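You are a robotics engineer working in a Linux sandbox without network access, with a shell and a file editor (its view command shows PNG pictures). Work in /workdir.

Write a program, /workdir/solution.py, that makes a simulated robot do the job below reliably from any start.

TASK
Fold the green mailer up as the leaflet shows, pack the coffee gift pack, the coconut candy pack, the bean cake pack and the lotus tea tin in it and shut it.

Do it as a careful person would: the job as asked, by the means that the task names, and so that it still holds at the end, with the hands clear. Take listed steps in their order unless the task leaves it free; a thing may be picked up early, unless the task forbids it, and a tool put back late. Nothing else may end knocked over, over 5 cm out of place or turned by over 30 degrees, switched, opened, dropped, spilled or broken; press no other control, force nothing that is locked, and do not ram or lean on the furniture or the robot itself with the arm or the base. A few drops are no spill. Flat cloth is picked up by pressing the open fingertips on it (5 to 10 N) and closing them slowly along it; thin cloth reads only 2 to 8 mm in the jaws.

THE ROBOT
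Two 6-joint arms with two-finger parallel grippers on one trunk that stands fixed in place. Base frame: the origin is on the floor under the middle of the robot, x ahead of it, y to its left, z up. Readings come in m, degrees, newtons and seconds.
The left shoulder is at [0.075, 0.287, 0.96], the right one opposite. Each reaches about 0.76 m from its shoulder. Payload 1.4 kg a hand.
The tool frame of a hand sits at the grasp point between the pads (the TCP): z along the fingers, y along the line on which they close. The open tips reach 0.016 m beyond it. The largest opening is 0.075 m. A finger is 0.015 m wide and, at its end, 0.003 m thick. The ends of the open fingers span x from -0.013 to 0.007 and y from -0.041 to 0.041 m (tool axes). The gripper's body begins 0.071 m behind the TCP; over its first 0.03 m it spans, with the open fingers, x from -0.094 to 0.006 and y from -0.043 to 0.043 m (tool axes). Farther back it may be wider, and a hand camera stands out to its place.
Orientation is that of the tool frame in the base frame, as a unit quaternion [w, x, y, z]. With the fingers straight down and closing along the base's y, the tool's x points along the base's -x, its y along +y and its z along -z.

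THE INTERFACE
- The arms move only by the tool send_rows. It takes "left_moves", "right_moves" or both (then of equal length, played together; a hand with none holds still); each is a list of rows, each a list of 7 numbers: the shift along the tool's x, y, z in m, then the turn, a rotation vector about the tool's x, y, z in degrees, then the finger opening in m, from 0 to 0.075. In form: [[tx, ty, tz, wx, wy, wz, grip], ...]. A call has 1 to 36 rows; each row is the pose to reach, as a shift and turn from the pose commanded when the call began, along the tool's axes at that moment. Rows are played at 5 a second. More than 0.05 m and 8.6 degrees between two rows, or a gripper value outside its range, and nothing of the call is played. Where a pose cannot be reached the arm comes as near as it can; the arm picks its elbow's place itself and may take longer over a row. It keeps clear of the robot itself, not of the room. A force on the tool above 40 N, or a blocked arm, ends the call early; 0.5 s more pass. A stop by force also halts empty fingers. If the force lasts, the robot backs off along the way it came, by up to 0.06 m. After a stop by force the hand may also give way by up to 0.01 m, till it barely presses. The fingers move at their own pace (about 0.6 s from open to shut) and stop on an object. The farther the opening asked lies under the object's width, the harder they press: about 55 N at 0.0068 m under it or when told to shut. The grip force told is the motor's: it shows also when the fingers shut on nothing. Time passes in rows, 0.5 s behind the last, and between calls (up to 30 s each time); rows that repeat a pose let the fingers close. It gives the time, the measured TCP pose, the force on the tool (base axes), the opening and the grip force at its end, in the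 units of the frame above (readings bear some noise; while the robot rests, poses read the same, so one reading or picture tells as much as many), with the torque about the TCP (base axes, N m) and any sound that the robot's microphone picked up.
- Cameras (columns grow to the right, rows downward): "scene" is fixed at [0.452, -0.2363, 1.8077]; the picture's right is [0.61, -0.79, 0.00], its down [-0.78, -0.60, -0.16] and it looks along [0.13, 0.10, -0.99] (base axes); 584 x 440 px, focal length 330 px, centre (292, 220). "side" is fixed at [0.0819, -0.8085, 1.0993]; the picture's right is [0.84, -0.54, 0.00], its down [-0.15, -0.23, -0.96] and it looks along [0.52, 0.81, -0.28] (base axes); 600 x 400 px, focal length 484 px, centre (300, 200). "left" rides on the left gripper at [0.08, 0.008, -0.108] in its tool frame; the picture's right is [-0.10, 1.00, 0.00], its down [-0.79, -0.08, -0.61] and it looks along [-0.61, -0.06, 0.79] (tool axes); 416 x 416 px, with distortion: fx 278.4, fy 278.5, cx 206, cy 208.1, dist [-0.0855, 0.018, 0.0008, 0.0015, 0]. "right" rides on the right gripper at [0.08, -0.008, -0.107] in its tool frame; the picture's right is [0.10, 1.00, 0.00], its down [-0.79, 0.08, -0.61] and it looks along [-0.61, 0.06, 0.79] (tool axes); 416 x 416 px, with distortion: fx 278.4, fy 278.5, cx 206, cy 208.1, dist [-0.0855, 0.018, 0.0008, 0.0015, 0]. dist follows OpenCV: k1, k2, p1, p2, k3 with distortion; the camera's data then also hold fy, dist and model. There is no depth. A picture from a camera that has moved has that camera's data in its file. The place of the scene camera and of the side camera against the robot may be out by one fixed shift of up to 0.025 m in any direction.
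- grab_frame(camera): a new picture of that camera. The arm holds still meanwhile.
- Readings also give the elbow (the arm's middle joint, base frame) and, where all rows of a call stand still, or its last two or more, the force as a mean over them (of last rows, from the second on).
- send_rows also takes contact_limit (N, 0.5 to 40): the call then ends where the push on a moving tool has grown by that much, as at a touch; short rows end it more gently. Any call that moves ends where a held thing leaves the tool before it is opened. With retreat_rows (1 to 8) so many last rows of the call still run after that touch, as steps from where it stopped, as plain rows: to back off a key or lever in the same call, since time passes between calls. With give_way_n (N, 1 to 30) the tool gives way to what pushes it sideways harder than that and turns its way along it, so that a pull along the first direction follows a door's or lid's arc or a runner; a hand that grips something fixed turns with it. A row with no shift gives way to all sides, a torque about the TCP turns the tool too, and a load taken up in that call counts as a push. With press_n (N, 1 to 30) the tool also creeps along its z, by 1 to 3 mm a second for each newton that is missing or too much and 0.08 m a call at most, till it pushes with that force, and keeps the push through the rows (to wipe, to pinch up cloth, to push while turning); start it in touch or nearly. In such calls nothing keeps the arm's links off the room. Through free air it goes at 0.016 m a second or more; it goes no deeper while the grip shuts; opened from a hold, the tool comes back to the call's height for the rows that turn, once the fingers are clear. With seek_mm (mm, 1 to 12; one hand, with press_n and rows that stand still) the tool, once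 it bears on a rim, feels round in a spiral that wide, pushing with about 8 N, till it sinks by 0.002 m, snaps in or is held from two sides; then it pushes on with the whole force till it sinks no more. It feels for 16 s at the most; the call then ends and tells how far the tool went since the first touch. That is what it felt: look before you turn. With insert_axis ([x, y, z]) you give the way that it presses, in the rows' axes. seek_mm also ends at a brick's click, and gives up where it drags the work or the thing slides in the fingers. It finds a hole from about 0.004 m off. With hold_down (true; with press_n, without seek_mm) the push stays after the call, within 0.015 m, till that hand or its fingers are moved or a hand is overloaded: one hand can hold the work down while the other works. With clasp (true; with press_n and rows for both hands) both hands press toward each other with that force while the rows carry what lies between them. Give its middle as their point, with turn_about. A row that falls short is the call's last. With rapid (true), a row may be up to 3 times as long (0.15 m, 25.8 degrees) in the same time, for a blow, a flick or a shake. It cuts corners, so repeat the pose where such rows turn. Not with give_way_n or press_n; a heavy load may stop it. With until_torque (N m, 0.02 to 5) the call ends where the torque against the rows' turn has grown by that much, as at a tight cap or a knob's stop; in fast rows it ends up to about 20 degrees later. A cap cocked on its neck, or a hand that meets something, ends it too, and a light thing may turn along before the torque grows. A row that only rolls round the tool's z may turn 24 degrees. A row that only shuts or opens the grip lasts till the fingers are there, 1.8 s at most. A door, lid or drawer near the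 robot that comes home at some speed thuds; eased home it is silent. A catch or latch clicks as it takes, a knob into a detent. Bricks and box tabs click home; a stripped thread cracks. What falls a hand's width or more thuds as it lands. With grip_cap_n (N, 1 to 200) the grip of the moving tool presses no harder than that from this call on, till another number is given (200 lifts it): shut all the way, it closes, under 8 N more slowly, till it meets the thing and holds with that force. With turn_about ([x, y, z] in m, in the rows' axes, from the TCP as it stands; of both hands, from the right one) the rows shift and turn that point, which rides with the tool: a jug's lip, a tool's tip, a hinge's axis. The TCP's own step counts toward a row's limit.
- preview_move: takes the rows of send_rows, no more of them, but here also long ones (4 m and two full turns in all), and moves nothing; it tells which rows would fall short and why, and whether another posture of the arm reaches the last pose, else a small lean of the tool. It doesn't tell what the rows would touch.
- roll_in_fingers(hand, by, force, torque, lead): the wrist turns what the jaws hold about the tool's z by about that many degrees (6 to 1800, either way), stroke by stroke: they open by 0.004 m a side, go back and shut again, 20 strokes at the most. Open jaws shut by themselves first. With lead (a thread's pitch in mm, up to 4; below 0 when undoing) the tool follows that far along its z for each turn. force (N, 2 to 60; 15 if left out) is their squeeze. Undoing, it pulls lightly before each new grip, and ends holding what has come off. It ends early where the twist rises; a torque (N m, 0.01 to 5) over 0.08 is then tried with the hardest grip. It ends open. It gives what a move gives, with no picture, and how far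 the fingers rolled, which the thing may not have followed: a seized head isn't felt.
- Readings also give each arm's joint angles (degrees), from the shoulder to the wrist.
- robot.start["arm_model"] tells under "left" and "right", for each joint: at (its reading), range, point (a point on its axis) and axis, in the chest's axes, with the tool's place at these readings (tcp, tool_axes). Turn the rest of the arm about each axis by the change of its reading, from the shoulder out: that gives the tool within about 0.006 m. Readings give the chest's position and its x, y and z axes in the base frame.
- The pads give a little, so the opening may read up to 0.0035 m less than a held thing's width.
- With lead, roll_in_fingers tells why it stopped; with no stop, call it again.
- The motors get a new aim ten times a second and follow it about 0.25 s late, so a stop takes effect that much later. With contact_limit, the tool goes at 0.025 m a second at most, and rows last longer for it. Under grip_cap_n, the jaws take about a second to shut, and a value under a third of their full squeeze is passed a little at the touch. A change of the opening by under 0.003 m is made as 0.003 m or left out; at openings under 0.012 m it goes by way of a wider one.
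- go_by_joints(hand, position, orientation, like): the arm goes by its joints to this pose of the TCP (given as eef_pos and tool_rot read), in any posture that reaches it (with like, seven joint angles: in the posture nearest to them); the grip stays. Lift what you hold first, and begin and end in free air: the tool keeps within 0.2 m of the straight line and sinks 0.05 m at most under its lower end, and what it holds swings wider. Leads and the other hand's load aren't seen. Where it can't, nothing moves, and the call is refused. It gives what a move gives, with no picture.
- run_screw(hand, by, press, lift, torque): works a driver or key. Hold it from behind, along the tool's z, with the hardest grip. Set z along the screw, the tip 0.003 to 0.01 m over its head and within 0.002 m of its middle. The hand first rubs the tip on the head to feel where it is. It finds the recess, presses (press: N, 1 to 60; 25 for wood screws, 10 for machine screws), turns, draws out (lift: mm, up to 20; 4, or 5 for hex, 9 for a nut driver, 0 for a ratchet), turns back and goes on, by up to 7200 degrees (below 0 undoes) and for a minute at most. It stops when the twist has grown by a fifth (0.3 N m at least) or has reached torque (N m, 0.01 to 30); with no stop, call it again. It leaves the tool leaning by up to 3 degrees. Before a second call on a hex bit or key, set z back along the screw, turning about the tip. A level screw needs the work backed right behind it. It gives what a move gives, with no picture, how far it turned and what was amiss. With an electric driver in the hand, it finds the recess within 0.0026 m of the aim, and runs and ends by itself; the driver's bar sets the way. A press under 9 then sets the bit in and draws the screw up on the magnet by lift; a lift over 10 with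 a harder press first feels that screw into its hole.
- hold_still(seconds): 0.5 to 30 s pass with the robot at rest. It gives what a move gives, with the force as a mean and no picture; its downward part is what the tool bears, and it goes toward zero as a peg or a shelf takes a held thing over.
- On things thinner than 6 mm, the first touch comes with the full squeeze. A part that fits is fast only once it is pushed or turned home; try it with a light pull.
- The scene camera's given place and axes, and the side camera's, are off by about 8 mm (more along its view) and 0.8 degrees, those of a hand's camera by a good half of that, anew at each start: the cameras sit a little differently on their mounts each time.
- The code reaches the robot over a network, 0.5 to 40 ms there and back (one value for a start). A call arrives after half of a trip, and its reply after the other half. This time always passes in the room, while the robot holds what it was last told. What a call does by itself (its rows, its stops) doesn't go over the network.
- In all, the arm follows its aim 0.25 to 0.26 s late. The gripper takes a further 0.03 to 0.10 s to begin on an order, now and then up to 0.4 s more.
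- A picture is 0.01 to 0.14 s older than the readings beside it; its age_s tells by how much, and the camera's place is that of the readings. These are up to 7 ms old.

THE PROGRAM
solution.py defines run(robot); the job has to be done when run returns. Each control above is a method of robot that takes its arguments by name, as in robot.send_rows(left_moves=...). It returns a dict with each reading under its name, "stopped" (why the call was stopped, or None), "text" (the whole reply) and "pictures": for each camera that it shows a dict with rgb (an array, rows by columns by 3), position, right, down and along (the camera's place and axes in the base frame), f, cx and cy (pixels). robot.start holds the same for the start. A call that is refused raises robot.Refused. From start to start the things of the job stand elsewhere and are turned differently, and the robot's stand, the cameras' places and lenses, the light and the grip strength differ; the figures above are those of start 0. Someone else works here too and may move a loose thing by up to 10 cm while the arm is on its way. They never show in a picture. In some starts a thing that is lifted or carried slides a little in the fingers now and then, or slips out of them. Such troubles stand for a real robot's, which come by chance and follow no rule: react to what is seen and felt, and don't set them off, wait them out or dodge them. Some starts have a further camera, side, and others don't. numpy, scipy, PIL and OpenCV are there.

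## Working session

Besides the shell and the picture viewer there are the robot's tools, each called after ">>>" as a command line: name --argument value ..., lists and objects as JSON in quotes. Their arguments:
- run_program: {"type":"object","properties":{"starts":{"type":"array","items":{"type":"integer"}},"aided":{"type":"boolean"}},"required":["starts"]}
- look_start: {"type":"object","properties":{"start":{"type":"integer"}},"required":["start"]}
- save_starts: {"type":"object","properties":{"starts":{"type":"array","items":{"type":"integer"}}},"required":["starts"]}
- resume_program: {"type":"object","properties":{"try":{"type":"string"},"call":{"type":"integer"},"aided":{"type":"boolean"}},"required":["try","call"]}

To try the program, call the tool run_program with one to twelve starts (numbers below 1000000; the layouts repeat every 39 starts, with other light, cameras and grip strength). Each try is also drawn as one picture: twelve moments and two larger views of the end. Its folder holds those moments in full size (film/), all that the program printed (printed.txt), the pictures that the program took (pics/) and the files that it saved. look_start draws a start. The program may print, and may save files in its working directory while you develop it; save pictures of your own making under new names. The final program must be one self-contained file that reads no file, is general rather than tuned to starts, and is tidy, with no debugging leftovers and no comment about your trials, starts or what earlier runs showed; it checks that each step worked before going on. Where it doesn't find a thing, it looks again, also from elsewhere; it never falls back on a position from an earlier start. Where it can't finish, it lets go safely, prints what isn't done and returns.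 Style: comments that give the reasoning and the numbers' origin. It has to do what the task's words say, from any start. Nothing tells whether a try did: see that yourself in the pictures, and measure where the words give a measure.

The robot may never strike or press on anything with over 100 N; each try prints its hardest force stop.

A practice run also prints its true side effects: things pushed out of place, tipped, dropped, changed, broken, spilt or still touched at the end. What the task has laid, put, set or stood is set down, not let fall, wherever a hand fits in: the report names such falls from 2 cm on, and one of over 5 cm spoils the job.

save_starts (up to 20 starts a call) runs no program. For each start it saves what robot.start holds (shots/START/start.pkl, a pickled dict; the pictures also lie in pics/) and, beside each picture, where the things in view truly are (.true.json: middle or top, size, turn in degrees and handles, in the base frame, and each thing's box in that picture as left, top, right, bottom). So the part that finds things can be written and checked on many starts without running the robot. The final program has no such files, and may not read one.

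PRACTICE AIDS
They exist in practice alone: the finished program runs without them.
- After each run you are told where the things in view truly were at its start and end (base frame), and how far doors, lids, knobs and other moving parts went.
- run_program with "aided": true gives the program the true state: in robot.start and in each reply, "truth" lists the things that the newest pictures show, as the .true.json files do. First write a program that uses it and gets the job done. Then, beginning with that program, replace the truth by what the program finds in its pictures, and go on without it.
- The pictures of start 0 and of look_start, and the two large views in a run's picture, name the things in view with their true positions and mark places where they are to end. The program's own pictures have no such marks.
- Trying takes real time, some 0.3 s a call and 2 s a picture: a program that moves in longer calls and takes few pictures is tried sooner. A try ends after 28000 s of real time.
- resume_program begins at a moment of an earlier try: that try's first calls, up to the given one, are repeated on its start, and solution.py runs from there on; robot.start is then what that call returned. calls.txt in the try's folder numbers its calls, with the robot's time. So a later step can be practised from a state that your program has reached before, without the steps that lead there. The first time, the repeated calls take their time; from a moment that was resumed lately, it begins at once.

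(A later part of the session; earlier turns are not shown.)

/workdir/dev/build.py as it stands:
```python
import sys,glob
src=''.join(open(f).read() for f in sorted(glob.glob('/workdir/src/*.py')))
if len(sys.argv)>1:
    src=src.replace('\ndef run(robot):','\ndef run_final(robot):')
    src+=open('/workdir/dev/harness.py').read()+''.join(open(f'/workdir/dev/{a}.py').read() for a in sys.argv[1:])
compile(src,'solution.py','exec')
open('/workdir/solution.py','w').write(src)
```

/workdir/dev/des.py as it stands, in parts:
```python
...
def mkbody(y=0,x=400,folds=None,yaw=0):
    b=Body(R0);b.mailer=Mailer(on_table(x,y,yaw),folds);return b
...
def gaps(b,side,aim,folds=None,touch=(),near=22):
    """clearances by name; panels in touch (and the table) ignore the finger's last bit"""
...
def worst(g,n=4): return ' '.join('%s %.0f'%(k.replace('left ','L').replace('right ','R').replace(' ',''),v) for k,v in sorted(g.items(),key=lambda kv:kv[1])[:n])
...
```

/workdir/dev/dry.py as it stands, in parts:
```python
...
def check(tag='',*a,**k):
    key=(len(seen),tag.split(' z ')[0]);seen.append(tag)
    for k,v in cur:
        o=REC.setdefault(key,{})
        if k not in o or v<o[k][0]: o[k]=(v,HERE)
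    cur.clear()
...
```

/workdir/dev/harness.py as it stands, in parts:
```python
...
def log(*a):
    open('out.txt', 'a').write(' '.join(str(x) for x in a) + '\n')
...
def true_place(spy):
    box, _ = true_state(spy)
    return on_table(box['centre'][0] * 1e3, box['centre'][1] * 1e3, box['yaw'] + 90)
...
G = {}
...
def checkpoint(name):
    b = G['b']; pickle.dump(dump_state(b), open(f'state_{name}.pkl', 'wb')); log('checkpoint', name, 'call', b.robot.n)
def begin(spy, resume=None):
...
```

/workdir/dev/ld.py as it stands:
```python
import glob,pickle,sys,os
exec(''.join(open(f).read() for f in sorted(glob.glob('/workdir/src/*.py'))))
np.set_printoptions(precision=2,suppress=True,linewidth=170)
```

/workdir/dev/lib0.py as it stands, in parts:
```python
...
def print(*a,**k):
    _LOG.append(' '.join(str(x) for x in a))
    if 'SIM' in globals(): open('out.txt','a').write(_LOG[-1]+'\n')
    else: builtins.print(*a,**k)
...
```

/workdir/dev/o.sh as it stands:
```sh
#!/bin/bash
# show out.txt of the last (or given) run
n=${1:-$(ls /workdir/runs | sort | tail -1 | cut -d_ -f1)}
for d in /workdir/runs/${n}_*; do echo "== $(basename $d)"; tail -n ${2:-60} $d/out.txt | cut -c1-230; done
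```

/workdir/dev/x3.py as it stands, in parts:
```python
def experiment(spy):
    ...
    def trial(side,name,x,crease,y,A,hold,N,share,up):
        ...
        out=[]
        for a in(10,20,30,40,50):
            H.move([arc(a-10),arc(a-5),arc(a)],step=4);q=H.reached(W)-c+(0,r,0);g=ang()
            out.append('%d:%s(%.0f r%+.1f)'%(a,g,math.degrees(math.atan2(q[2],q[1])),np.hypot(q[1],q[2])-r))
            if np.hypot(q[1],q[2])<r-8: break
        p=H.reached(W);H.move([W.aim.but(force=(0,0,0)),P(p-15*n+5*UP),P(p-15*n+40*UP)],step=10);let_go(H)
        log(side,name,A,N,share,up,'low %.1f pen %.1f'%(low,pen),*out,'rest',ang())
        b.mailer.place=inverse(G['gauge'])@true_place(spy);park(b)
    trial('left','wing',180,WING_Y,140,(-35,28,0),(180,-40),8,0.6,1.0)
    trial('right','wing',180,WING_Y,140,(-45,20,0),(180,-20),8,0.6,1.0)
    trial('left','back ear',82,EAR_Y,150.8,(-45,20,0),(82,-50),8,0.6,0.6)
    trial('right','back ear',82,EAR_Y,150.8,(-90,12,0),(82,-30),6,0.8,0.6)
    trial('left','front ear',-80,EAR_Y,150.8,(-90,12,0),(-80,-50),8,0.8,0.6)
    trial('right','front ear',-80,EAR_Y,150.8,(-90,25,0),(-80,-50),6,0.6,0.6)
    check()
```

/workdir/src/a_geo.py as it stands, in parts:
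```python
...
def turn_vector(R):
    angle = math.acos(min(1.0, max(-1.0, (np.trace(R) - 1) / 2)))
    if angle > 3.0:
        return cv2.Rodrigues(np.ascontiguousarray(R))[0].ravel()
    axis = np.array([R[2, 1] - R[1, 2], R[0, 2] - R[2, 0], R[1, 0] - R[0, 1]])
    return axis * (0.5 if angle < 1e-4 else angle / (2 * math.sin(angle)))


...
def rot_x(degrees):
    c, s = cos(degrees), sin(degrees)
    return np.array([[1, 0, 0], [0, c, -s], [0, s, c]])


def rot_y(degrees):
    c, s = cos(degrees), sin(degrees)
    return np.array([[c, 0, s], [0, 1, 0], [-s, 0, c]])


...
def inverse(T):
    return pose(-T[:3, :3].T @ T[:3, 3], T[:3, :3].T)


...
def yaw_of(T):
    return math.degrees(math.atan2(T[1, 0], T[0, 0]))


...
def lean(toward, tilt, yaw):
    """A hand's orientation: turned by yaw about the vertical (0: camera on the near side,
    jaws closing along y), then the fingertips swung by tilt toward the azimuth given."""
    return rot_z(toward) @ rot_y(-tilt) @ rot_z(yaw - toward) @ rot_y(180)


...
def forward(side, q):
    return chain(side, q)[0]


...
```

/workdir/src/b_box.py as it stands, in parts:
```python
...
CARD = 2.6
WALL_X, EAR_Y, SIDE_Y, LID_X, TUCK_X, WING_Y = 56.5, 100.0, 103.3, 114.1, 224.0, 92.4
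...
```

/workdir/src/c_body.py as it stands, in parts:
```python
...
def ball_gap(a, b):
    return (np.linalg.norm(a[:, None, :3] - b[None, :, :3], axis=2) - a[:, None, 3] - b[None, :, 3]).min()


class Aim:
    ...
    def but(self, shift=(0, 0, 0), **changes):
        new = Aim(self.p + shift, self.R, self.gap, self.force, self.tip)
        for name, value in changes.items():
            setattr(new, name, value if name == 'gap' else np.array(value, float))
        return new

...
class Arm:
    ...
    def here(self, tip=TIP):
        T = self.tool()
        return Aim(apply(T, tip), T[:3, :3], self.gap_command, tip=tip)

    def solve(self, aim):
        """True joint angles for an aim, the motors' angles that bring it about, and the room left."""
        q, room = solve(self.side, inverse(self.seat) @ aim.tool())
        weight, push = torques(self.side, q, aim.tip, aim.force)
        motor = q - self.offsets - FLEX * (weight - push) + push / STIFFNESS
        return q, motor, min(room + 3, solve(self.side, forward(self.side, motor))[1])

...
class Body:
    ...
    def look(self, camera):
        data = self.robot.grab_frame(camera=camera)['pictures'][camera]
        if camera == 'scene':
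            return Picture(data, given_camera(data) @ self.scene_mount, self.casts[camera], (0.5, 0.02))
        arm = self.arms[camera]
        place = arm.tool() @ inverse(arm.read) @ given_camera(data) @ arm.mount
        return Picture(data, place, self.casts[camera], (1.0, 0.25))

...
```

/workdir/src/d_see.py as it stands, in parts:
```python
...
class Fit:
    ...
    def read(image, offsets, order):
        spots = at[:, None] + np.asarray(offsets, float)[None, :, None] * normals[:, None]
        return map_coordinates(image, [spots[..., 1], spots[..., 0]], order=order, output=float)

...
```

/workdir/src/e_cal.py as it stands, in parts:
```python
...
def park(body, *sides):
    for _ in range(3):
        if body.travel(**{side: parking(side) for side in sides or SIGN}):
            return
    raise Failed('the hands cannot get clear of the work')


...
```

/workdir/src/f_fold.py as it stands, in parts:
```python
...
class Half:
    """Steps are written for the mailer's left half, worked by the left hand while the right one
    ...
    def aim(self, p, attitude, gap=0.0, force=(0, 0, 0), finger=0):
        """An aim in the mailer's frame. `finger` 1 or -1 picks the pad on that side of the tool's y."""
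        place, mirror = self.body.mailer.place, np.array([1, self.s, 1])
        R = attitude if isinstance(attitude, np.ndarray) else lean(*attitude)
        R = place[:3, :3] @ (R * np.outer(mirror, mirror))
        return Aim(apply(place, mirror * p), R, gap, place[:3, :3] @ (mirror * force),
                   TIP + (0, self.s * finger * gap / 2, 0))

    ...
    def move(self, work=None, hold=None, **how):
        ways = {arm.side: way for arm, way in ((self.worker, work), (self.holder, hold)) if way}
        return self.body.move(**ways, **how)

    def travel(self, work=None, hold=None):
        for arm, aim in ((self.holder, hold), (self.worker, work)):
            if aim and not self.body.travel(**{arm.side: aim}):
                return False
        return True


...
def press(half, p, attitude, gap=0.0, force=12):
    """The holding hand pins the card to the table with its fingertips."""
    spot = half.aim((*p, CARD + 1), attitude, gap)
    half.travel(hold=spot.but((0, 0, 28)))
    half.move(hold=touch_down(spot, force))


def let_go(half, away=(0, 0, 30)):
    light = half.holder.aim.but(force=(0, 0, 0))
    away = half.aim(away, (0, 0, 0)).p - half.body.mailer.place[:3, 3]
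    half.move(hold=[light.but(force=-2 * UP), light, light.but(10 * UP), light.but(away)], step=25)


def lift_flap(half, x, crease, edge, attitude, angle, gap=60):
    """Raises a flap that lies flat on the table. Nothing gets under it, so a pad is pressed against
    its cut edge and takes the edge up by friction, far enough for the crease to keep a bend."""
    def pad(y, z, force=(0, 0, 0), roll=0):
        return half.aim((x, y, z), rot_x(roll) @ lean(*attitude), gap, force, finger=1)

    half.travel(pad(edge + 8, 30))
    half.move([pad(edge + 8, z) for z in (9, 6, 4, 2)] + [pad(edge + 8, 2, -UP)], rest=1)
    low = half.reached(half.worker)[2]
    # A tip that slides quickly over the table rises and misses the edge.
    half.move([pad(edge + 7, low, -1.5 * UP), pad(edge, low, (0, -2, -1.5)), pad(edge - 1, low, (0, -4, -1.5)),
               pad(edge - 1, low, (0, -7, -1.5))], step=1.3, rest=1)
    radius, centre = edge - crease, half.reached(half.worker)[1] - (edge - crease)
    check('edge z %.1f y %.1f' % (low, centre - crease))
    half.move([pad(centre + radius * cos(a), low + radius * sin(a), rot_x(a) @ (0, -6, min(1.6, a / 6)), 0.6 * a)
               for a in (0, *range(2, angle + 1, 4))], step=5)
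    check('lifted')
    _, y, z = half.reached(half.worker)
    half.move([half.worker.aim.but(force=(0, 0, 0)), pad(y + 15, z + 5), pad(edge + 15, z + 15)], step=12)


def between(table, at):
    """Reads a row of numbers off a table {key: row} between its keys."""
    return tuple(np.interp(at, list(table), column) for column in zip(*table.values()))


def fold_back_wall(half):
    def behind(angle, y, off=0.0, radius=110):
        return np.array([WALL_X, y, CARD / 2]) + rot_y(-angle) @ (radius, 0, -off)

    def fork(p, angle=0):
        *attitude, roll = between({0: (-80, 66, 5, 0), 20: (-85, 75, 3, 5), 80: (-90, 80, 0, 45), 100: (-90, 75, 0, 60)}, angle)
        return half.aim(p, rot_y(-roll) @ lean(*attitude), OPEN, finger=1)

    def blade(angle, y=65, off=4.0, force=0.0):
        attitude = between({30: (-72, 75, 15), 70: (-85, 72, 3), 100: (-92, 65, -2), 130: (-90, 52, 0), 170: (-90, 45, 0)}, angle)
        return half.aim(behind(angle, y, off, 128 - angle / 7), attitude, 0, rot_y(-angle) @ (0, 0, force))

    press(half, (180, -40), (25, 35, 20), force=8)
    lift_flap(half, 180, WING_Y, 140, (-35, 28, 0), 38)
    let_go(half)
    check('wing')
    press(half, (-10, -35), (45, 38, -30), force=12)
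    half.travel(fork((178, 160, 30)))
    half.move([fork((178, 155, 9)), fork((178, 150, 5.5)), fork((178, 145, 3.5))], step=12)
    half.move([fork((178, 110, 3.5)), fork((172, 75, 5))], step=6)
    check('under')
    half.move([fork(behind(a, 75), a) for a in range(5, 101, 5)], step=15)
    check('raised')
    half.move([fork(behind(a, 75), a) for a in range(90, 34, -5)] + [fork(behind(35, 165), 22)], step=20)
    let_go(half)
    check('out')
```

>>> resume_program --try "029_start17" --call 33 --aided true

```text
start 17: the program ran to its end; ended at 70 s after 14 calls; force stops 0; side effects: none; picture: runs/031_start17/film.png
truly, at the start (base frame, m): green mailer middle [0.363, -0.196, 0.721], turned -57.0 degrees; coffee gift pack middle [0.345, 0.175, 0.731], turned -81.0 degrees; green mailer inside top [0.366, -0.194, 0.723], turned -57.0 degrees; coconut candy pack middle [0.327, -0.423, 0.729], turned -106.0 degrees; bean cake pack middle [0.475, 0.179, 0.729], turned -120.0 degrees; lotus tea tin middle [0.443, -0.467, 0.73], turned 9.0 degrees; green mailer left inner wall middle [0.255, -0.032, 0.721], turned to 0.0 degrees (shut 90.0, open 0.0); green mailer left wall top middle [0.272, -0.058, 0.721], turned to 0.0 degrees (shut 90.0, open 0.0); green mailer left outer wall middle [0.29, -0.086, 0.721], turned to -0.0 degrees (shut 90.0, open 0.0); green mailer left back ear middle [0.365, -0.046, 0.721], turned to 0.0 degrees (shut 90.0, open 0.0); green mailer right front ear middle [0.361, -0.347, 0.721], turned to -0.0 degrees (shut 90.0, open 0.0); green mailer front wall middle [0.292, -0.243, 0.721], turned to 0.0 degrees (shut 90.0, open 0.0); green mailer left front ear middle [0.224, -0.138, 0.721], turned to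 -0.0 degrees (shut 90.0, open 0.0); green mailer right outer wall middle [0.436, -0.307, 0.721], turned to -0.0 degrees (shut 90.0, open 0.0); green mailer left lid wing middle [0.443, -0.008, 0.721], turned to 0.0 degrees (shut 90.0, open 0.0); green mailer right wall top middle [0.453, -0.334, 0.721], turned to 0.0 degrees (shut 90.0, open 0.0)
truly, at the end (base frame, m): green mailer middle [0.366, -0.136, 0.722], turned -89.0 degrees; coffee gift pack middle [0.345, 0.175, 0.731], turned -81.0 degrees; green mailer inside top [0.37, -0.136, 0.723], turned -89.0 degrees; coconut candy pack middle [0.327, -0.423, 0.729], turned -106.0 degrees; bean cake pack middle [0.475, 0.179, 0.729], turned -120.0 degrees; lotus tea tin middle [0.443, -0.467, 0.73], turned 9.0 degrees; green mailer right inner wall middle [0.37, -0.333, 0.722], turned to -0.0 degrees (shut 90.0, open 0.0); green mailer right wall top middle [0.369, -0.301, 0.722], turned to -0.0 degrees (shut 90.0, open 0.0); green mailer right front ear middle [0.285, -0.263, 0.722], turned to 0.0 degrees (shut 90.0, open 0.0); green mailer right outer wall middle [0.369, -0.269, 0.722], turned to 0.0 degrees (shut 90.0, open 0.0); green mailer right back ear middle [0.453, -0.26, 0.722], turned to 0.3 degrees (shut 90.0, open 0.0); table chilli sauce bottle middle [0.27, -0.85, 0.821], turned -160.0 degrees; green mailer front wall middle [0.281, -0.138, 0.722], turned to 0.1 degrees (shut 90.0, open 0.0); green mailer right lid wing middle [0.539, -0.246, 0.722], turned to 0.1 degrees (shut 90.0, open 0.0)
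truly, parts that move: green mailer left inner wall turns from 90 (shut) to 0 (open) degrees: 0 at the start, 0 to 0 on the way, 0 at the end; green mailer left wall top turns from 90 (shut) to 0 (open) degrees: 0 at the start, 0 to 0 on the way, -0 at the end; green mailer left outer wall turns from 90 (shut) to 0 (open) degrees: -0 at the start, -0 to 0.1 on the way, 0 at the end; green mailer left back ear turns from 90 (shut) to 0 (open) degrees: 0 at the start, 0 to 0.1 on the way, 0.1 at the end; green mailer right front ear turns from 90 (shut) to 0 (open) degrees: -0 at the start, -0 to -0 on the way, 0 at the end; green mailer front wall turns from 90 (shut) to 0 (open) degrees: 0 at the start, 0 to 0.1 on the way, 0.1 at the end; green mailer left front ear turns from 90 (shut) to 0 (open) degrees: -0 at the start, -0 to -0 on the way, -0 at the end; green mailer right outer wall turns from 90 (shut) to 0 (open) degrees: -0 at the start, -0 to 0.1 on the way, 0 at the end
```

```bash
cd /workdir; dev/o.sh
```

```text
== 031_start17
left wing (-35, 28, 0) 8 0.6 1.0 low 3.6 pen 3.0 10:7.2(9 r-0.2) 20:11.5(12 r-0.1) 30:20.2(21 r-0.3) 40:5.4(114 r-14.1) rest 5.4
Traceback (most recent call last):
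  File "solution.py", line 1009, in run
    try: experiment(spy)
         ~~~~~~~~~~^^^^^
  File "solution.py", line 1076, in experiment
    trial('right','wing',180,WING_Y,140,(-45,20,0),(180,-20),8,0.6,1.0)
    ~~~~~^^^^^^^^^^^^^^^^^^^^^^^^^^^^^^^^^^^^^^^^^^^^^^^^^^^^^^^^^^^^^^
  File "solution.py", line 1056, in trial
    press(H,hold,(45,30,20),force=14)
    ~~~~~^^^^^^^^^^^^^^^^^^^^^^^^^^^^
  File "solution.py", line 901, in press
    half.travel(hold=spot.but((0, 0, 28)))
    ~~~~~~~~~~~^^^^^^^^^^^^^^^^^^^^^^^^^^^
  File "solution.py", line 846, in travel
    if aim and not self.body.travel(**{arm.side: aim}):
                   ~~~~~~~~~~~~~~~~^^^^^^^^^^^^^^^^^^^
  File "solution.py", line 486, in travel
    raise Failed(f'the {side} hand cannot reach where it is needed')
<run_path>.Failed: the left hand cannot reach where it is needed

end: calls 47 pics 2 clock 69.7 real 24
```

```bash
cd /workdir; python3 - <<'EOF'
s=open('dev/x3.py').read()
s=s.replace("press(H,hold,(45,30,20),force=14)","press(H,hold,(45,40,20),force=14)")
s=s.replace("trial('left','wing',180,WING_Y,140,(-35,28,0),(180,-40),8,0.6,1.0)","trial('left','wing',180,WING_Y,140,(-15,30,0),(180,-40),6,0.6,1.0)")
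s=s.replace("(-45,20,0),(180,-20),8","(-90,10,0),(180,-60),6").replace("(-45,20,0),(82,-50),8","(-35,18,0),(82,-50),6")
s=s.replace("    trial('","    tr('").replace("    tr('left','wing'","""    def tr(*a):
        try: trial(*a)
        except Failed as e: log(a[:2],e);b.move(**{h:[x.here().but((0,0,40))] for h,x in b.arms.items()});park(b)
    tr('left','wing'""")
open('dev/x3.py','w').write(s)
EOF
python3 dev/build.py x3
```

```text
(no output)
```

>>> resume_program --try "029_start17" --call 33 --aided true

```text
start 17: the program ran to its end; ended at 89 s after 21 calls; force stops 0; side effects: gift box lid is still touched; picture: runs/032_start17/film.png
truly, at the start (base frame, m): green mailer middle [0.363, -0.196, 0.721], turned -57.0 degrees; coffee gift pack middle [0.345, 0.175, 0.731], turned -81.0 degrees; green mailer inside top [0.366, -0.194, 0.723], turned -57.0 degrees; coconut candy pack middle [0.327, -0.423, 0.729], turned -106.0 degrees; bean cake pack middle [0.475, 0.179, 0.729], turned -120.0 degrees; lotus tea tin middle [0.443, -0.467, 0.73], turned 9.0 degrees; green mailer left inner wall middle [0.255, -0.032, 0.721], turned to 0.0 degrees (shut 90.0, open 0.0); green mailer left wall top middle [0.272, -0.058, 0.721], turned to 0.0 degrees (shut 90.0, open 0.0); green mailer left outer wall middle [0.29, -0.086, 0.721], turned to -0.0 degrees (shut 90.0, open 0.0); green mailer left back ear middle [0.365, -0.046, 0.721], turned to 0.0 degrees (shut 90.0, open 0.0); green mailer right front ear middle [0.361, -0.347, 0.721], turned to -0.0 degrees (shut 90.0, open 0.0); green mailer front wall middle [0.292, -0.243, 0.721], turned to 0.0 degrees (shut 90.0, open 0.0); green mailer left front ear middle [0.224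, -0.138, 0.721], turned to -0.0 degrees (shut 90.0, open 0.0); green mailer right outer wall middle [0.436, -0.307, 0.721], turned to -0.0 degrees (shut 90.0, open 0.0); green mailer left lid wing middle [0.443, -0.008, 0.721], turned to 0.0 degrees (shut 90.0, open 0.0); green mailer right wall top middle [0.453, -0.334, 0.721], turned to 0.0 degrees (shut 90.0, open 0.0)
truly, at the end (base frame, m): green mailer middle [0.368, -0.116, 0.722], turned -88.0 degrees; coffee gift pack middle [0.345, 0.175, 0.731], turned -81.0 degrees; green mailer inside top [0.372, -0.116, 0.723], turned -88.0 degrees; coconut candy pack middle [0.327, -0.423, 0.729], turned -106.0 degrees; bean cake pack middle [0.475, 0.179, 0.729], turned -120.0 degrees; lotus tea tin middle [0.443, -0.467, 0.73], turned 9.0 degrees; green mailer right lid wing middle [0.542, -0.224, 0.722], turned to 0.6 degrees (shut 90.0, open 0.0); green mailer lid middle [0.538, -0.111, 0.721], turned to 0.0 degrees (shut 90.0, open 0.0); green mailer left lid wing middle [0.535, 0.001, 0.728], turned to 17.0 degrees (shut 90.0, open 0.0); green mailer tuck flap middle [0.618, -0.109, 0.722], turned to 0.1 degrees (shut 90.0, open 0.0); green mailer right back ear middle [0.456, -0.238, 0.722], turned to 0.3 degrees (shut 90.0, open 0.0); green mailer back wall middle [0.454, -0.113, 0.722], turned to -0.0 degrees (shut 90.0, open 0.0); green mailer left back ear middle [0.449, 0.011, 0.722], turned to 0.1 degrees (shut 90.0, open 0.0); green mailer right outer wall middle [0.372, -0.248, 0.722], turned to 0.0 degrees (shut 90.0, open 0.0); green mailer right wall top middle [0.373, -0.28, 0.722], turned to 0.0 degrees (shut 90.0, open 0.0); green mailer left outer wall middle [0.365, 0.017, 0.722], turned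 to -0.0 degrees (shut 90.0, open 0.0)
truly, parts that move: green mailer left inner wall turns from 90 (shut) to 0 (open) degrees: 0 at the start, 0 to 0 on the way, 0 at the end; green mailer left wall top turns from 90 (shut) to 0 (open) degrees: 0 at the start, 0 to 0 on the way, -0 at the end; green mailer left outer wall turns from 90 (shut) to 0 (open) degrees: -0 at the start, -0 to 0.1 on the way, -0 at the end; green mailer left back ear turns from 90 (shut) to 0 (open) degrees: 0 at the start, 0 to 0.1 on the way, 0.1 at the end; green mailer right front ear turns from 90 (shut) to 0 (open) degrees: -0 at the start, -0 to -0 on the way, 0 at the end; green mailer front wall turns from 90 (shut) to 0 (open) degrees: 0 at the start, 0 to 0.1 on the way, 0.1 at the end; green mailer left front ear turns from 90 (shut) to 0 (open) degrees: -0 at the start, -0 to -0 on the way, -0 at the end; green mailer right outer wall turns from 90 (shut) to 0 (open) degrees: -0 at the start, -0 to 0.1 on the way, 0 at the end
```

```bash
cd /workdir; dev/o.sh
```

```text
== 032_start17
left wing (-15, 30, 0) 6 0.6 1.0 low 4.0 pen 2.1 10:7.5(9 r-0.4) 20:12.2(13 r+0.2) 30:18.8(19 r+0.5) 40:28.4(30 r+0.1) 50:43.7(45 r+0.8) rest 17.0
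   !! 50 stopped stopped in row 9 (left hand): the arm was blocked (hand on something outside); the commanded pose is now the measured one
('right', 'wing') the right hand cannot reach where it is needed
 reach where it is needed')
<run_path>.Failed: the right hand cannot reach where it is needed

During handling of the above exception, another exception occurred:

Traceback (most recent call last):
  File "solution.py", line 1009, in run
    try: experiment(spy)
         ~~~~~~~~~~^^^^^
  File "solution.py", line 1079, in experiment
    tr('right','wing',180,WING_Y,140,(-90,10,0),(180,-60),6,0.6,1.0)
    ~~^^^^^^^^^^^^^^^^^^^^^^^^^^^^^^^^^^^^^^^^^^^^^^^^^^^^^^^^^^^^^^
  File "solution.py", line 1077, in tr
    except Failed as e: log(a[:2],e);b.move(**{h:[x.here().but((0,0,40))] for h,x in b.arms.items()});park(b)
                                     ~~~~~~^^^^^^^^^^^^^^^^^^^^^^^^^^^^^^^^^^^^^^^^^^^^^^^^^^^^^^^^^^
  File "solution.py", line 427, in move
    raise Failed(f'the {side} hand cannot reach where it is needed')
<run_path>.Failed: the right hand cannot reach where it is needed

end: calls 54 pics 2 clock 89.3 real 39
```

```bash
cd /workdir
cat > dev/d2.py <<'EOF'
exec(open('/workdir/dev/des.py').read())
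def defl(y,x,side,p,A,f,gap=0):
    b=mkbody(y,x);H=Half(b,side);arm=H.holder;a=H.aim((*p,4),A,gap)
    m0=arm.solve(a)[1];m1=arm.solve(a.but(force=(0,0,-f)))[1];D=inverse(forward(arm.side,m0))@forward(arm.side,m1)
    print(p,A,f,'%.0f mm %.1f deg'%(np.linalg.norm(D[:3,3]),np.degrees(np.linalg.norm(turn_vector(D[:3,:3])))),np.degrees(m1-m0))
defl(-135,365,'right',(180,-60),(45,40,20),14)
defl(-135,365,'left',(180,-40),(45,40,20),14)
defl(80,396,'right',(180,-40),(25,35,20),12)
defl(-135,365,'left',(8,-195),(90,30,-90),10,66)
defl(-135,365,'left',(-10,-45),(30,38,60),12)
defl(-135,365,'left',(-10,-45),(30,10,0),12)
EOF
python3 dev/d2.py; tail -8 runs/032_start17/calls.txt
```

```text
(180, -60) (45, 40, 20) 14 135 mm 20.9 deg [ 0.  6.  4. 11. -3.  1.]
(180, -40) (45, 40, 20) 14 97 mm 16.5 deg [ 0.  5.  3.  8.  5. -1.]
(180, -40) (25, 35, 20) 12 96 mm 15.4 deg [ 0.  5.  3.  8. -1.  0.]
(8, -195) (90, 30, -90) 10 34 mm 7.7 deg [ 0.  2.  1. -5.  7.  0.]
(-10, -45) (30, 38, 60) 12 68 mm 13.6 deg [ 0.  3.  2.  9. -1.  1.]
(-10, -45) (30, 10, 0) 12 27 mm 4.2 deg [ 0.  3.  1. -0.  2. -0.]
47 71.6 s send_rows
48 71.7 s grab_frame
49 76.6 s send_rows
50 79.5 s send_rows
51 82.8 s send_rows
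52 84.5 s send_rows
53 87.4 s send_rows
54 89.3 s send_rows
```

```bash
cd /workdir; python3 - <<'EOF'
s=open('src/f_fold.py').read()
s=s.replace('''    def pad(y, z, force=(0, 0, 0), roll=0):
        return half.aim((x, y, z), rot_x(roll) @ lean(*attitude), gap, force, finger=1)
''','''    def pad(y, z, force=(0, 0, 0)):
        return half.aim((x, y, z), attitude, gap, force, finger=1)
''')
s=s.replace("rot_x(a) @ (0, -6, min(1.6, a / 6)), 0.6 * a)","rot_x(0.6 * a) @ (0, -6, min(1, a / 10)))")
s=s.replace("(-35, 28, 0), 38)","(-15, 30, 0), 42)")
s=s.replace("press(half, (-10, -35), (45, 38, -30), force=12)","press(half, (-10, -30), (30, 38, 60), force=10)")
open('src/f_fold.py','w').write(s)
EOF
X=362 python3 dev/dry.py "fold_back_wall(H)"
cat > dev/x3.py <<'EOF'
def experiment(spy):
    b=begin(spy,'/workdir/runs/029_start17/state_square.pkl')
    H=half=Half(b,'left')
    b.look('scene');G['cams']='scene'
    fold_back_wall(H);checkpoint('back');G['cams']=''
    def behind(angle, y, off=0.0, radius=110):
        return np.array([WALL_X, y, CARD / 2]) + rot_y(-angle) @ (radius, 0, -off)
    def blade(angle, y=65, off=4.0, force=0.0):
        attitude = between({30: (-72, 75, 15), 70: (-85, 72, 3), 100: (-92, 65, -2), 130: (-90, 52, 0), 170: (-90, 45, 0)}, angle)
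        return half.aim(behind(angle, y, off,110), attitude, 0, rot_y(-angle) @ (0, 0, force))
    press(half,(5,-152),(90,40,-90),force=14)
    b.mailer.folds.update(back=42)
    half.travel(blade(30,170));half.move([blade(30)]);check('in','side')
    for a in range(45,171,15):
        half.move([blade(a-k,force=1) for k in(10,5,0)],step=15);check(str(a),'side' if a%30==0 else None)
        if abs(yaw_of(inverse(b.mailer.place)@true_place(spy)))>12: return
    half.move([blade(a) for a in range(160, 69, -10)] + [blade(70, 170)], step=25);check('end','scene')
EOF
python3 dev/build.py x3
```

```text
(4, 'raised') Wroom 4@354,-25
```

>>> resume_program --try "029_start17" --call 33 --aided true

```text
start 17: the program ran to its end; ended at 109 s after 43 calls; force stops 0; side effects: gift box right roll is still touched; gift candy is still touched; picture: runs/033_start17/film.png
truly, at the start (base frame, m): green mailer middle [0.363, -0.196, 0.721], turned -57.0 degrees; coffee gift pack middle [0.345, 0.175, 0.731], turned -81.0 degrees; green mailer inside top [0.366, -0.194, 0.723], turned -57.0 degrees; coconut candy pack middle [0.327, -0.423, 0.729], turned -106.0 degrees; bean cake pack middle [0.475, 0.179, 0.729], turned -120.0 degrees; lotus tea tin middle [0.443, -0.467, 0.73], turned 9.0 degrees; green mailer left inner wall middle [0.255, -0.032, 0.721], turned to 0.0 degrees (shut 90.0, open 0.0); green mailer left wall top middle [0.272, -0.058, 0.721], turned to 0.0 degrees (shut 90.0, open 0.0); green mailer left outer wall middle [0.29, -0.086, 0.721], turned to -0.0 degrees (shut 90.0, open 0.0); green mailer left back ear middle [0.365, -0.046, 0.721], turned to 0.0 degrees (shut 90.0, open 0.0); green mailer right front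 ear middle [0.361, -0.347, 0.721], turned to -0.0 degrees (shut 90.0, open 0.0); green mailer front wall middle [0.292, -0.243, 0.721], turned to 0.0 degrees (shut 90.0, open 0.0); green mailer left front ear middle [0.224, -0.138, 0.721], turned to -0.0 degrees (shut 90.0, open 0.0); green mailer right outer wall middle [0.436, -0.307, 0.721], turned to -0.0 degrees (shut 90.0, open 0.0); green mailer left lid wing middle [0.443, -0.008, 0.721], turned to 0.0 degrees (shut 90.0, open 0.0); green mailer right wall top middle [0.453, -0.334, 0.721], turned to 0.0 degrees (shut 90.0, open 0.0)
truly, at the end (base frame, m): green mailer middle [0.361, -0.136, 0.722], turned -86.0 degrees; coffee gift pack middle [0.345, 0.175, 0.731], turned -81.0 degrees; green mailer inside top [0.365, -0.136, 0.723], turned -86.0 degrees; coconut candy pack middle [0.339, -0.43, 0.739], turned -93.0 degrees; bean cake pack middle [0.475, 0.179, 0.729], turned -120.0 degrees; lotus tea tin middle [0.443, -0.467, 0.73], turned 9.0 degrees; green mailer right wall top middle [0.372, -0.301, 0.721], turned to 0.1 degrees (shut 90.0, open 0.0); green mailer right inner wall middle [0.374, -0.332, 0.722], turned to 0.8 degrees (shut 90.0, open 0.0); green mailer right outer wall middle [0.37, -0.268, 0.721], turned to -0.1 degrees (shut 90.0, open 0.0); green mailer right back ear middle [0.434, -0.256, 0.748], turned to -1.0 degrees (shut 90.0, open 0.0); green mailer left lid wing middle [0.434, -0.018, 0.832], turned to 13.1 degrees (shut 90.0, open 0.0); green mailer left back ear middle [0.418, -0.007, 0.748], turned to -1.0 degrees (shut 90.0, open 0.0); green mailer right front ear middle [0.285, -0.266, 0.722], turned to 1.3 degrees (shut 90.0, open 0.0); green mailer right lid wing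 middle [0.454, -0.244, 0.831], turned to 0.1 degrees (shut 90.0, open 0.0); green mailer left inner wall middle [0.348, 0.06, 0.722], turned to 0.2 degrees (shut 90.0, open 0.0); green mailer left wall top middle [0.35, 0.028, 0.722], turned to 0.2 degrees (shut 90.0, open 0.0)
truly, parts that move: green mailer left inner wall turns from 90 (shut) to 0 (open) degrees: 0 at the start, 0 to 0.2 on the way, 0.2 at the end; green mailer left wall top turns from 90 (shut) to 0 (open) degrees: 0 at the start, 0 to 0.2 on the way, 0.2 at the end; green mailer left outer wall turns from 90 (shut) to 0 (open) degrees: -0 at the start, -0.6 to 0.1 on the way, -0 at the end; green mailer left back ear turns from 90 (shut) to 0 (open) degrees: 0 at the start, -7.2 to 0.1 on the way, -1 at the end; green mailer right front ear turns from 90 (shut) to 0 (open) degrees: -0 at the start, -0 to 2.5 on the way, 1.3 at the end; green mailer front wall turns from 90 (shut) to 0 (open) degrees: 0 at the start, 0 to 0.1 on the way, 0.1 at the end; green mailer left front ear turns from 90 (shut) to 0 (open) degrees: -0 at the start, -0 to -0 on the way, -0 at the end; green mailer right outer wall turns from 90 (shut) to 0 (open) degrees: -0 at the start, -0.1 to 3.3 on the way, -0.1 at the end
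```

```bash
cd /workdir; dev/o.sh
```

```text
== 033_start17
 40   56s edge z 4.0 y -3.2 | l[178 137   5] r[182 -41   7] |  box(366 -137 1 y1 t0) | est(365 -135 y2.0)
 42   58s lifted | l[179 128  31] r[183 -42   7] | lw=33 box(367 -137 1 y1 t0) | est(365 -135 y2.0)
 45   62s wing | l[179 155  44] r[181 -41  35] | lw=11 box(367 -137 1 y1 t0) | est(365 -135 y2.0)
 51   73s under | l[176  82   4] r[ -6 -29   8] | lw=22 back=3 box(370 -136 0 y1 t0) | est(365 -135 y2.0)
 53   78s raised | l[ 51  82 107] r[ -6 -29   8] | lw=14 back=97 lid=6 box(370 -136 0 y1 t0) | est(365 -135 y2.0)
 56   83s out | l[145 165  62] r[ -9 -30  34] | lw=13 back=42 box(371 -136 0 y1 t0) | est(365 -135 y2.0)
checkpoint back call 56
 61   95s in | l[155  67  52] r[  21 -159    9] | ro=3 lw=16 lid=1 rfe=2 back=42 box(371 -136 8 y1 t4) | est(365 -135 y2.0)
 62   97s 45 | l[134  64  77] r[  21 -159    9] | rt=3 ro=3 lw=16 lid=1 back=51 rfe=2 box(371 -137 15 y1 t6) | est(365 -135 y2.0)
 64   98s 60 | l[113  65  94] r[  21 -159    9] | rt=4 ro=3 lw=18 rbe=-2 lid=1 back=59 rfe=2 box(371 -137 20 y1 t8) | est(365 -135 y2.0)
 65   99s 75 | l[ 89  67 104] r[  21 -159    9] | rt=5 ro=3 lw=13 rbe=-3 lid=1 back=75 rfe=2 box(370 -137 21 y1 t9) | est(365 -135 y2.0)
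 67  100s 90 | l[ 65  67 107] r[  21 -158    9] | rt=5 ri=1 ro=3 lw=13 rbe=-4 lid=1 back=87 rfe=2 box(365 -138 23 y3 t9) | est(365 -135 y2.0)
 68  101s 105 | l[ 36  66 107] r[  20 -158    9] | lw=13 ri=1 rbe=-1 lid=4 rfe=1 box(361 -136 0 y4 t0) | est(365 -135 y2.0)
 70  102s 120 | l[10 65 99] r[  20 -158    9] | ri=1 lw=13 rbe=-1 lid=4 rfe=1 back=114 box(361 -136 0 y4 t0) | est(365 -135 y2.0)
 71  104s 135 | l[-13  64  84] r[  20 -158    9] | ri=1 lw=13 rbe=-1 lid=4 rfe=1 box(361 -136 0 y4 t0) | est(365 -135 y2.0)
 73  105s 150 | l[-27  62  70] r[  20 -158    9] | ri=1 lw=13 rbe=-2 lid=10 lbe=-2 rfe=1 box(361 -136 0 y4 t0) | est(365 -135 y2.0)
 74  106s 165 | l[-30  52  58] r[  20 -158    9] | ri=1 lw=13 rbe=-7 lid=19 lbe=-7 back=140 box(361 -136 0 y4 t0) | est(365 -135 y2.0)
 76  109s end | l[ 97 170 102] r[  20 -158    9] | ri=1 rbe=-1 lw=13 lbe=-1 rfe=1 box(361 -136 1 y4 t0) | est(365 -135 y2.0)
end: calls 76 pics 13 clock 109.3 real 83
```

```bash
cd /workdir
python3 - <<'EOF'
s=open('src/f_fold.py').read()
s=s.replace("return half.aim(behind(angle, y, off, 128 - angle / 7), attitude","return half.aim(behind(angle, y, off, 128 - angle / 6), attitude")
s=s.replace("{30: (-72, 75, 15), 70: (-85, 72, 3), 100: (-92, 65, -2), 130: (-90, 52, 0), 170: (-90, 45, 0)}","{30: (-76, 78, 12), 70: (-88, 75, 2), 100: (-92, 65, -2), 130: (-90, 52, 0), 170: (-90, 45, 0)}")
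s+='''    half.body.mailer.folds.update({'back': 42, half.side + ' wing': 12})
    press(half, (0, -150), (90, 35, 0), force=12)
    half.travel(blade(27, 165))
    half.move([blade(27)] + [blade(a, force=1) for a in range(35, 156, 5)], step=15, rest=1)
    check('over')
    half.move([blade(a) for a in range(145, 54, -10)] + [blade(55, 165)], step=25)
    let_go(half)
    half.body.mailer.folds.update({'back': 72})
    check('back')
'''
open('src/f_fold.py','w').write(s)
EOF
X=362 python3 dev/dry.py "fold_back_wall(H)"
cat > dev/d2.py <<'EOF'
exec(open('/workdir/dev/des.py').read())
bs=[mkbody(y,460,{'back':72}) for y in(-135,20)]
res=[]
for hp,hA,wy in itertools.product(((15,-15),(25,-30)),[(az,t,yw) for az in(60,80) for t in(30,42) for yw in(-60,-30,30,60,90)],(-90,-60,60,90)):
    w=99
    for b in bs:
        H=Half(b,'left');h=H.aim((*hp,4),hA,0);g,B=gaps(b,'right',h,None,('floor',))
        g={k:v+(15 if k not in('back','lid','tuck','room','right wing','right back ear') else 0) for k,v in g.items()}
        for i,(p,A) in enumerate((((-116,30,2),(0,7,wy)),((-20,50,40),(-30,25,wy)))):
            g2,B2=gaps(b,'left',H.aim(p,A,60 if i==0 else 0,finger=(-1 if wy>0 else 1)),None,('front',));g['arm%d'%i]=ball_gap(B,B2);g['wroom']=min(g2['room'],g.get('wroom',99));g['wdeck%d'%i]=g2['deck']
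        if min(g.values())<w: w=min(g.values());tx=worst(g,4)
    res.append((round(w),hp,hA,wy,tx))
for r in sorted(res,reverse=True)[:12]: print(r)
EOF
python3 dev/d2.py
```

```text
(4, 'raised') Wroom 4@354,-25
(4, (25, -30), (80, 42, 90), 60, 'wroom 4 back 14 lid 14 Rwing 16')
(4, (25, -30), (80, 30, 90), 60, 'wroom 4 lid 14 back 16 tuck 19')
(4, (25, -30), (60, 42, 90), 60, 'wroom 4 floor 27 back 27 table 29')
(4, (25, -30), (60, 42, 60), 60, 'wroom 4 lid 20 back 27 floor 28')
(4, (25, -30), (60, 30, 90), 60, 'wroom 4 back 27 lid 29 arm1 29')
(4, (25, -30), (60, 30, 60), 60, 'wroom 4 lid 7 back 26 floor 31')
(4, (25, -30), (60, 30, 60), -90, 'arm1 4 lid 7 wroom 25 back 26')
(4, (15, -15), (80, 42, 90), 60, 'wroom 4 back 23 lid 24 floor 27')
(4, (15, -15), (80, 30, 90), 60, 'wroom 4 arm1 22 lid 24 back 24')
(4, (15, -15), (60, 42, 90), 60, 'wroom 4 floor 27 table 29 arm1 36')
(4, (15, -15), (60, 42, 60), 60, 'wroom 4 floor 28 lid 30 table 30')
(4, (15, -15), (60, 30, 90), 60, 'wroom 4 arm1 15 floor 30 table 33')
```

```bash
cd /workdir && ls . src dev && wc -l src/*.py dev/*.py
```

```text
.:
dev
pics
runs
shots
solution.py
src
start0
v

dev:
avg.npy
build.py
c1.py
c2.py
c3.py
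c4.py
c5.py
cal
cal8.pkl
colF.npz
colS.pkl
colfit.py
colfit2.py
d1.py
d2.py
des.py
dry.py
e1.py
e10.py
e2.py
e3.py
e4.py
e5.py
e6.py
e7.py
e8.py
e9.py
fake.py
fits.pkl
flat.py
g1.py
harness.py
kcal.py
layouts.pkl
ld.py
lib0.py
mk.py
mont.py
o.sh
rect.py
showavg.py
stiff.py
t1.py
tips.py
ws.py
x1.py
x2.py
x3.py

src:
a_geo.py
b_box.py
c_body.py
d_see.py
e_cal.py
f_fold.py
   167 src/a_geo.py
    69 src/b_box.py
   264 src/c_body.py
   181 src/d_see.py
   135 src/e_cal.py
   155 src/f_fold.py
     7 dev/build.py
    18 dev/c1.py
    68 dev/c2.py
     9 dev/c3.py
     7 dev/c4.py
    31 dev/c5.py
    27 dev/colfit.py
    36 dev/colfit2.py
     6 dev/d1.py
    13 dev/d2.py
    53 dev/des.py
    53 dev/dry.py
    22 dev/e1.py
    26 dev/e10.py
    30 dev/e2.py
    15 dev/e3.py
    10 dev/e4.py
    17 dev/e5.py
    40 dev/e6.py
    44 dev/e7.py
    38 dev/e8.py
    21 dev/e9.py
    20 dev/fake.py
    76 dev/flat.py
    19 dev/g1.py
    89 dev/harness.py
    34 dev/kcal.py
     3 dev/ld.py
   173 dev/lib0.py
    10 dev/mk.py
    14 dev/mont.py
    49 dev/rect.py
     8 dev/showavg.py
    16 dev/stiff.py
    11 dev/t1.py
    15 dev/tips.py
    12 dev/ws.py
    25 dev/x1.py
    15 dev/x2.py
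    17 dev/x3.py
  2168 total
```

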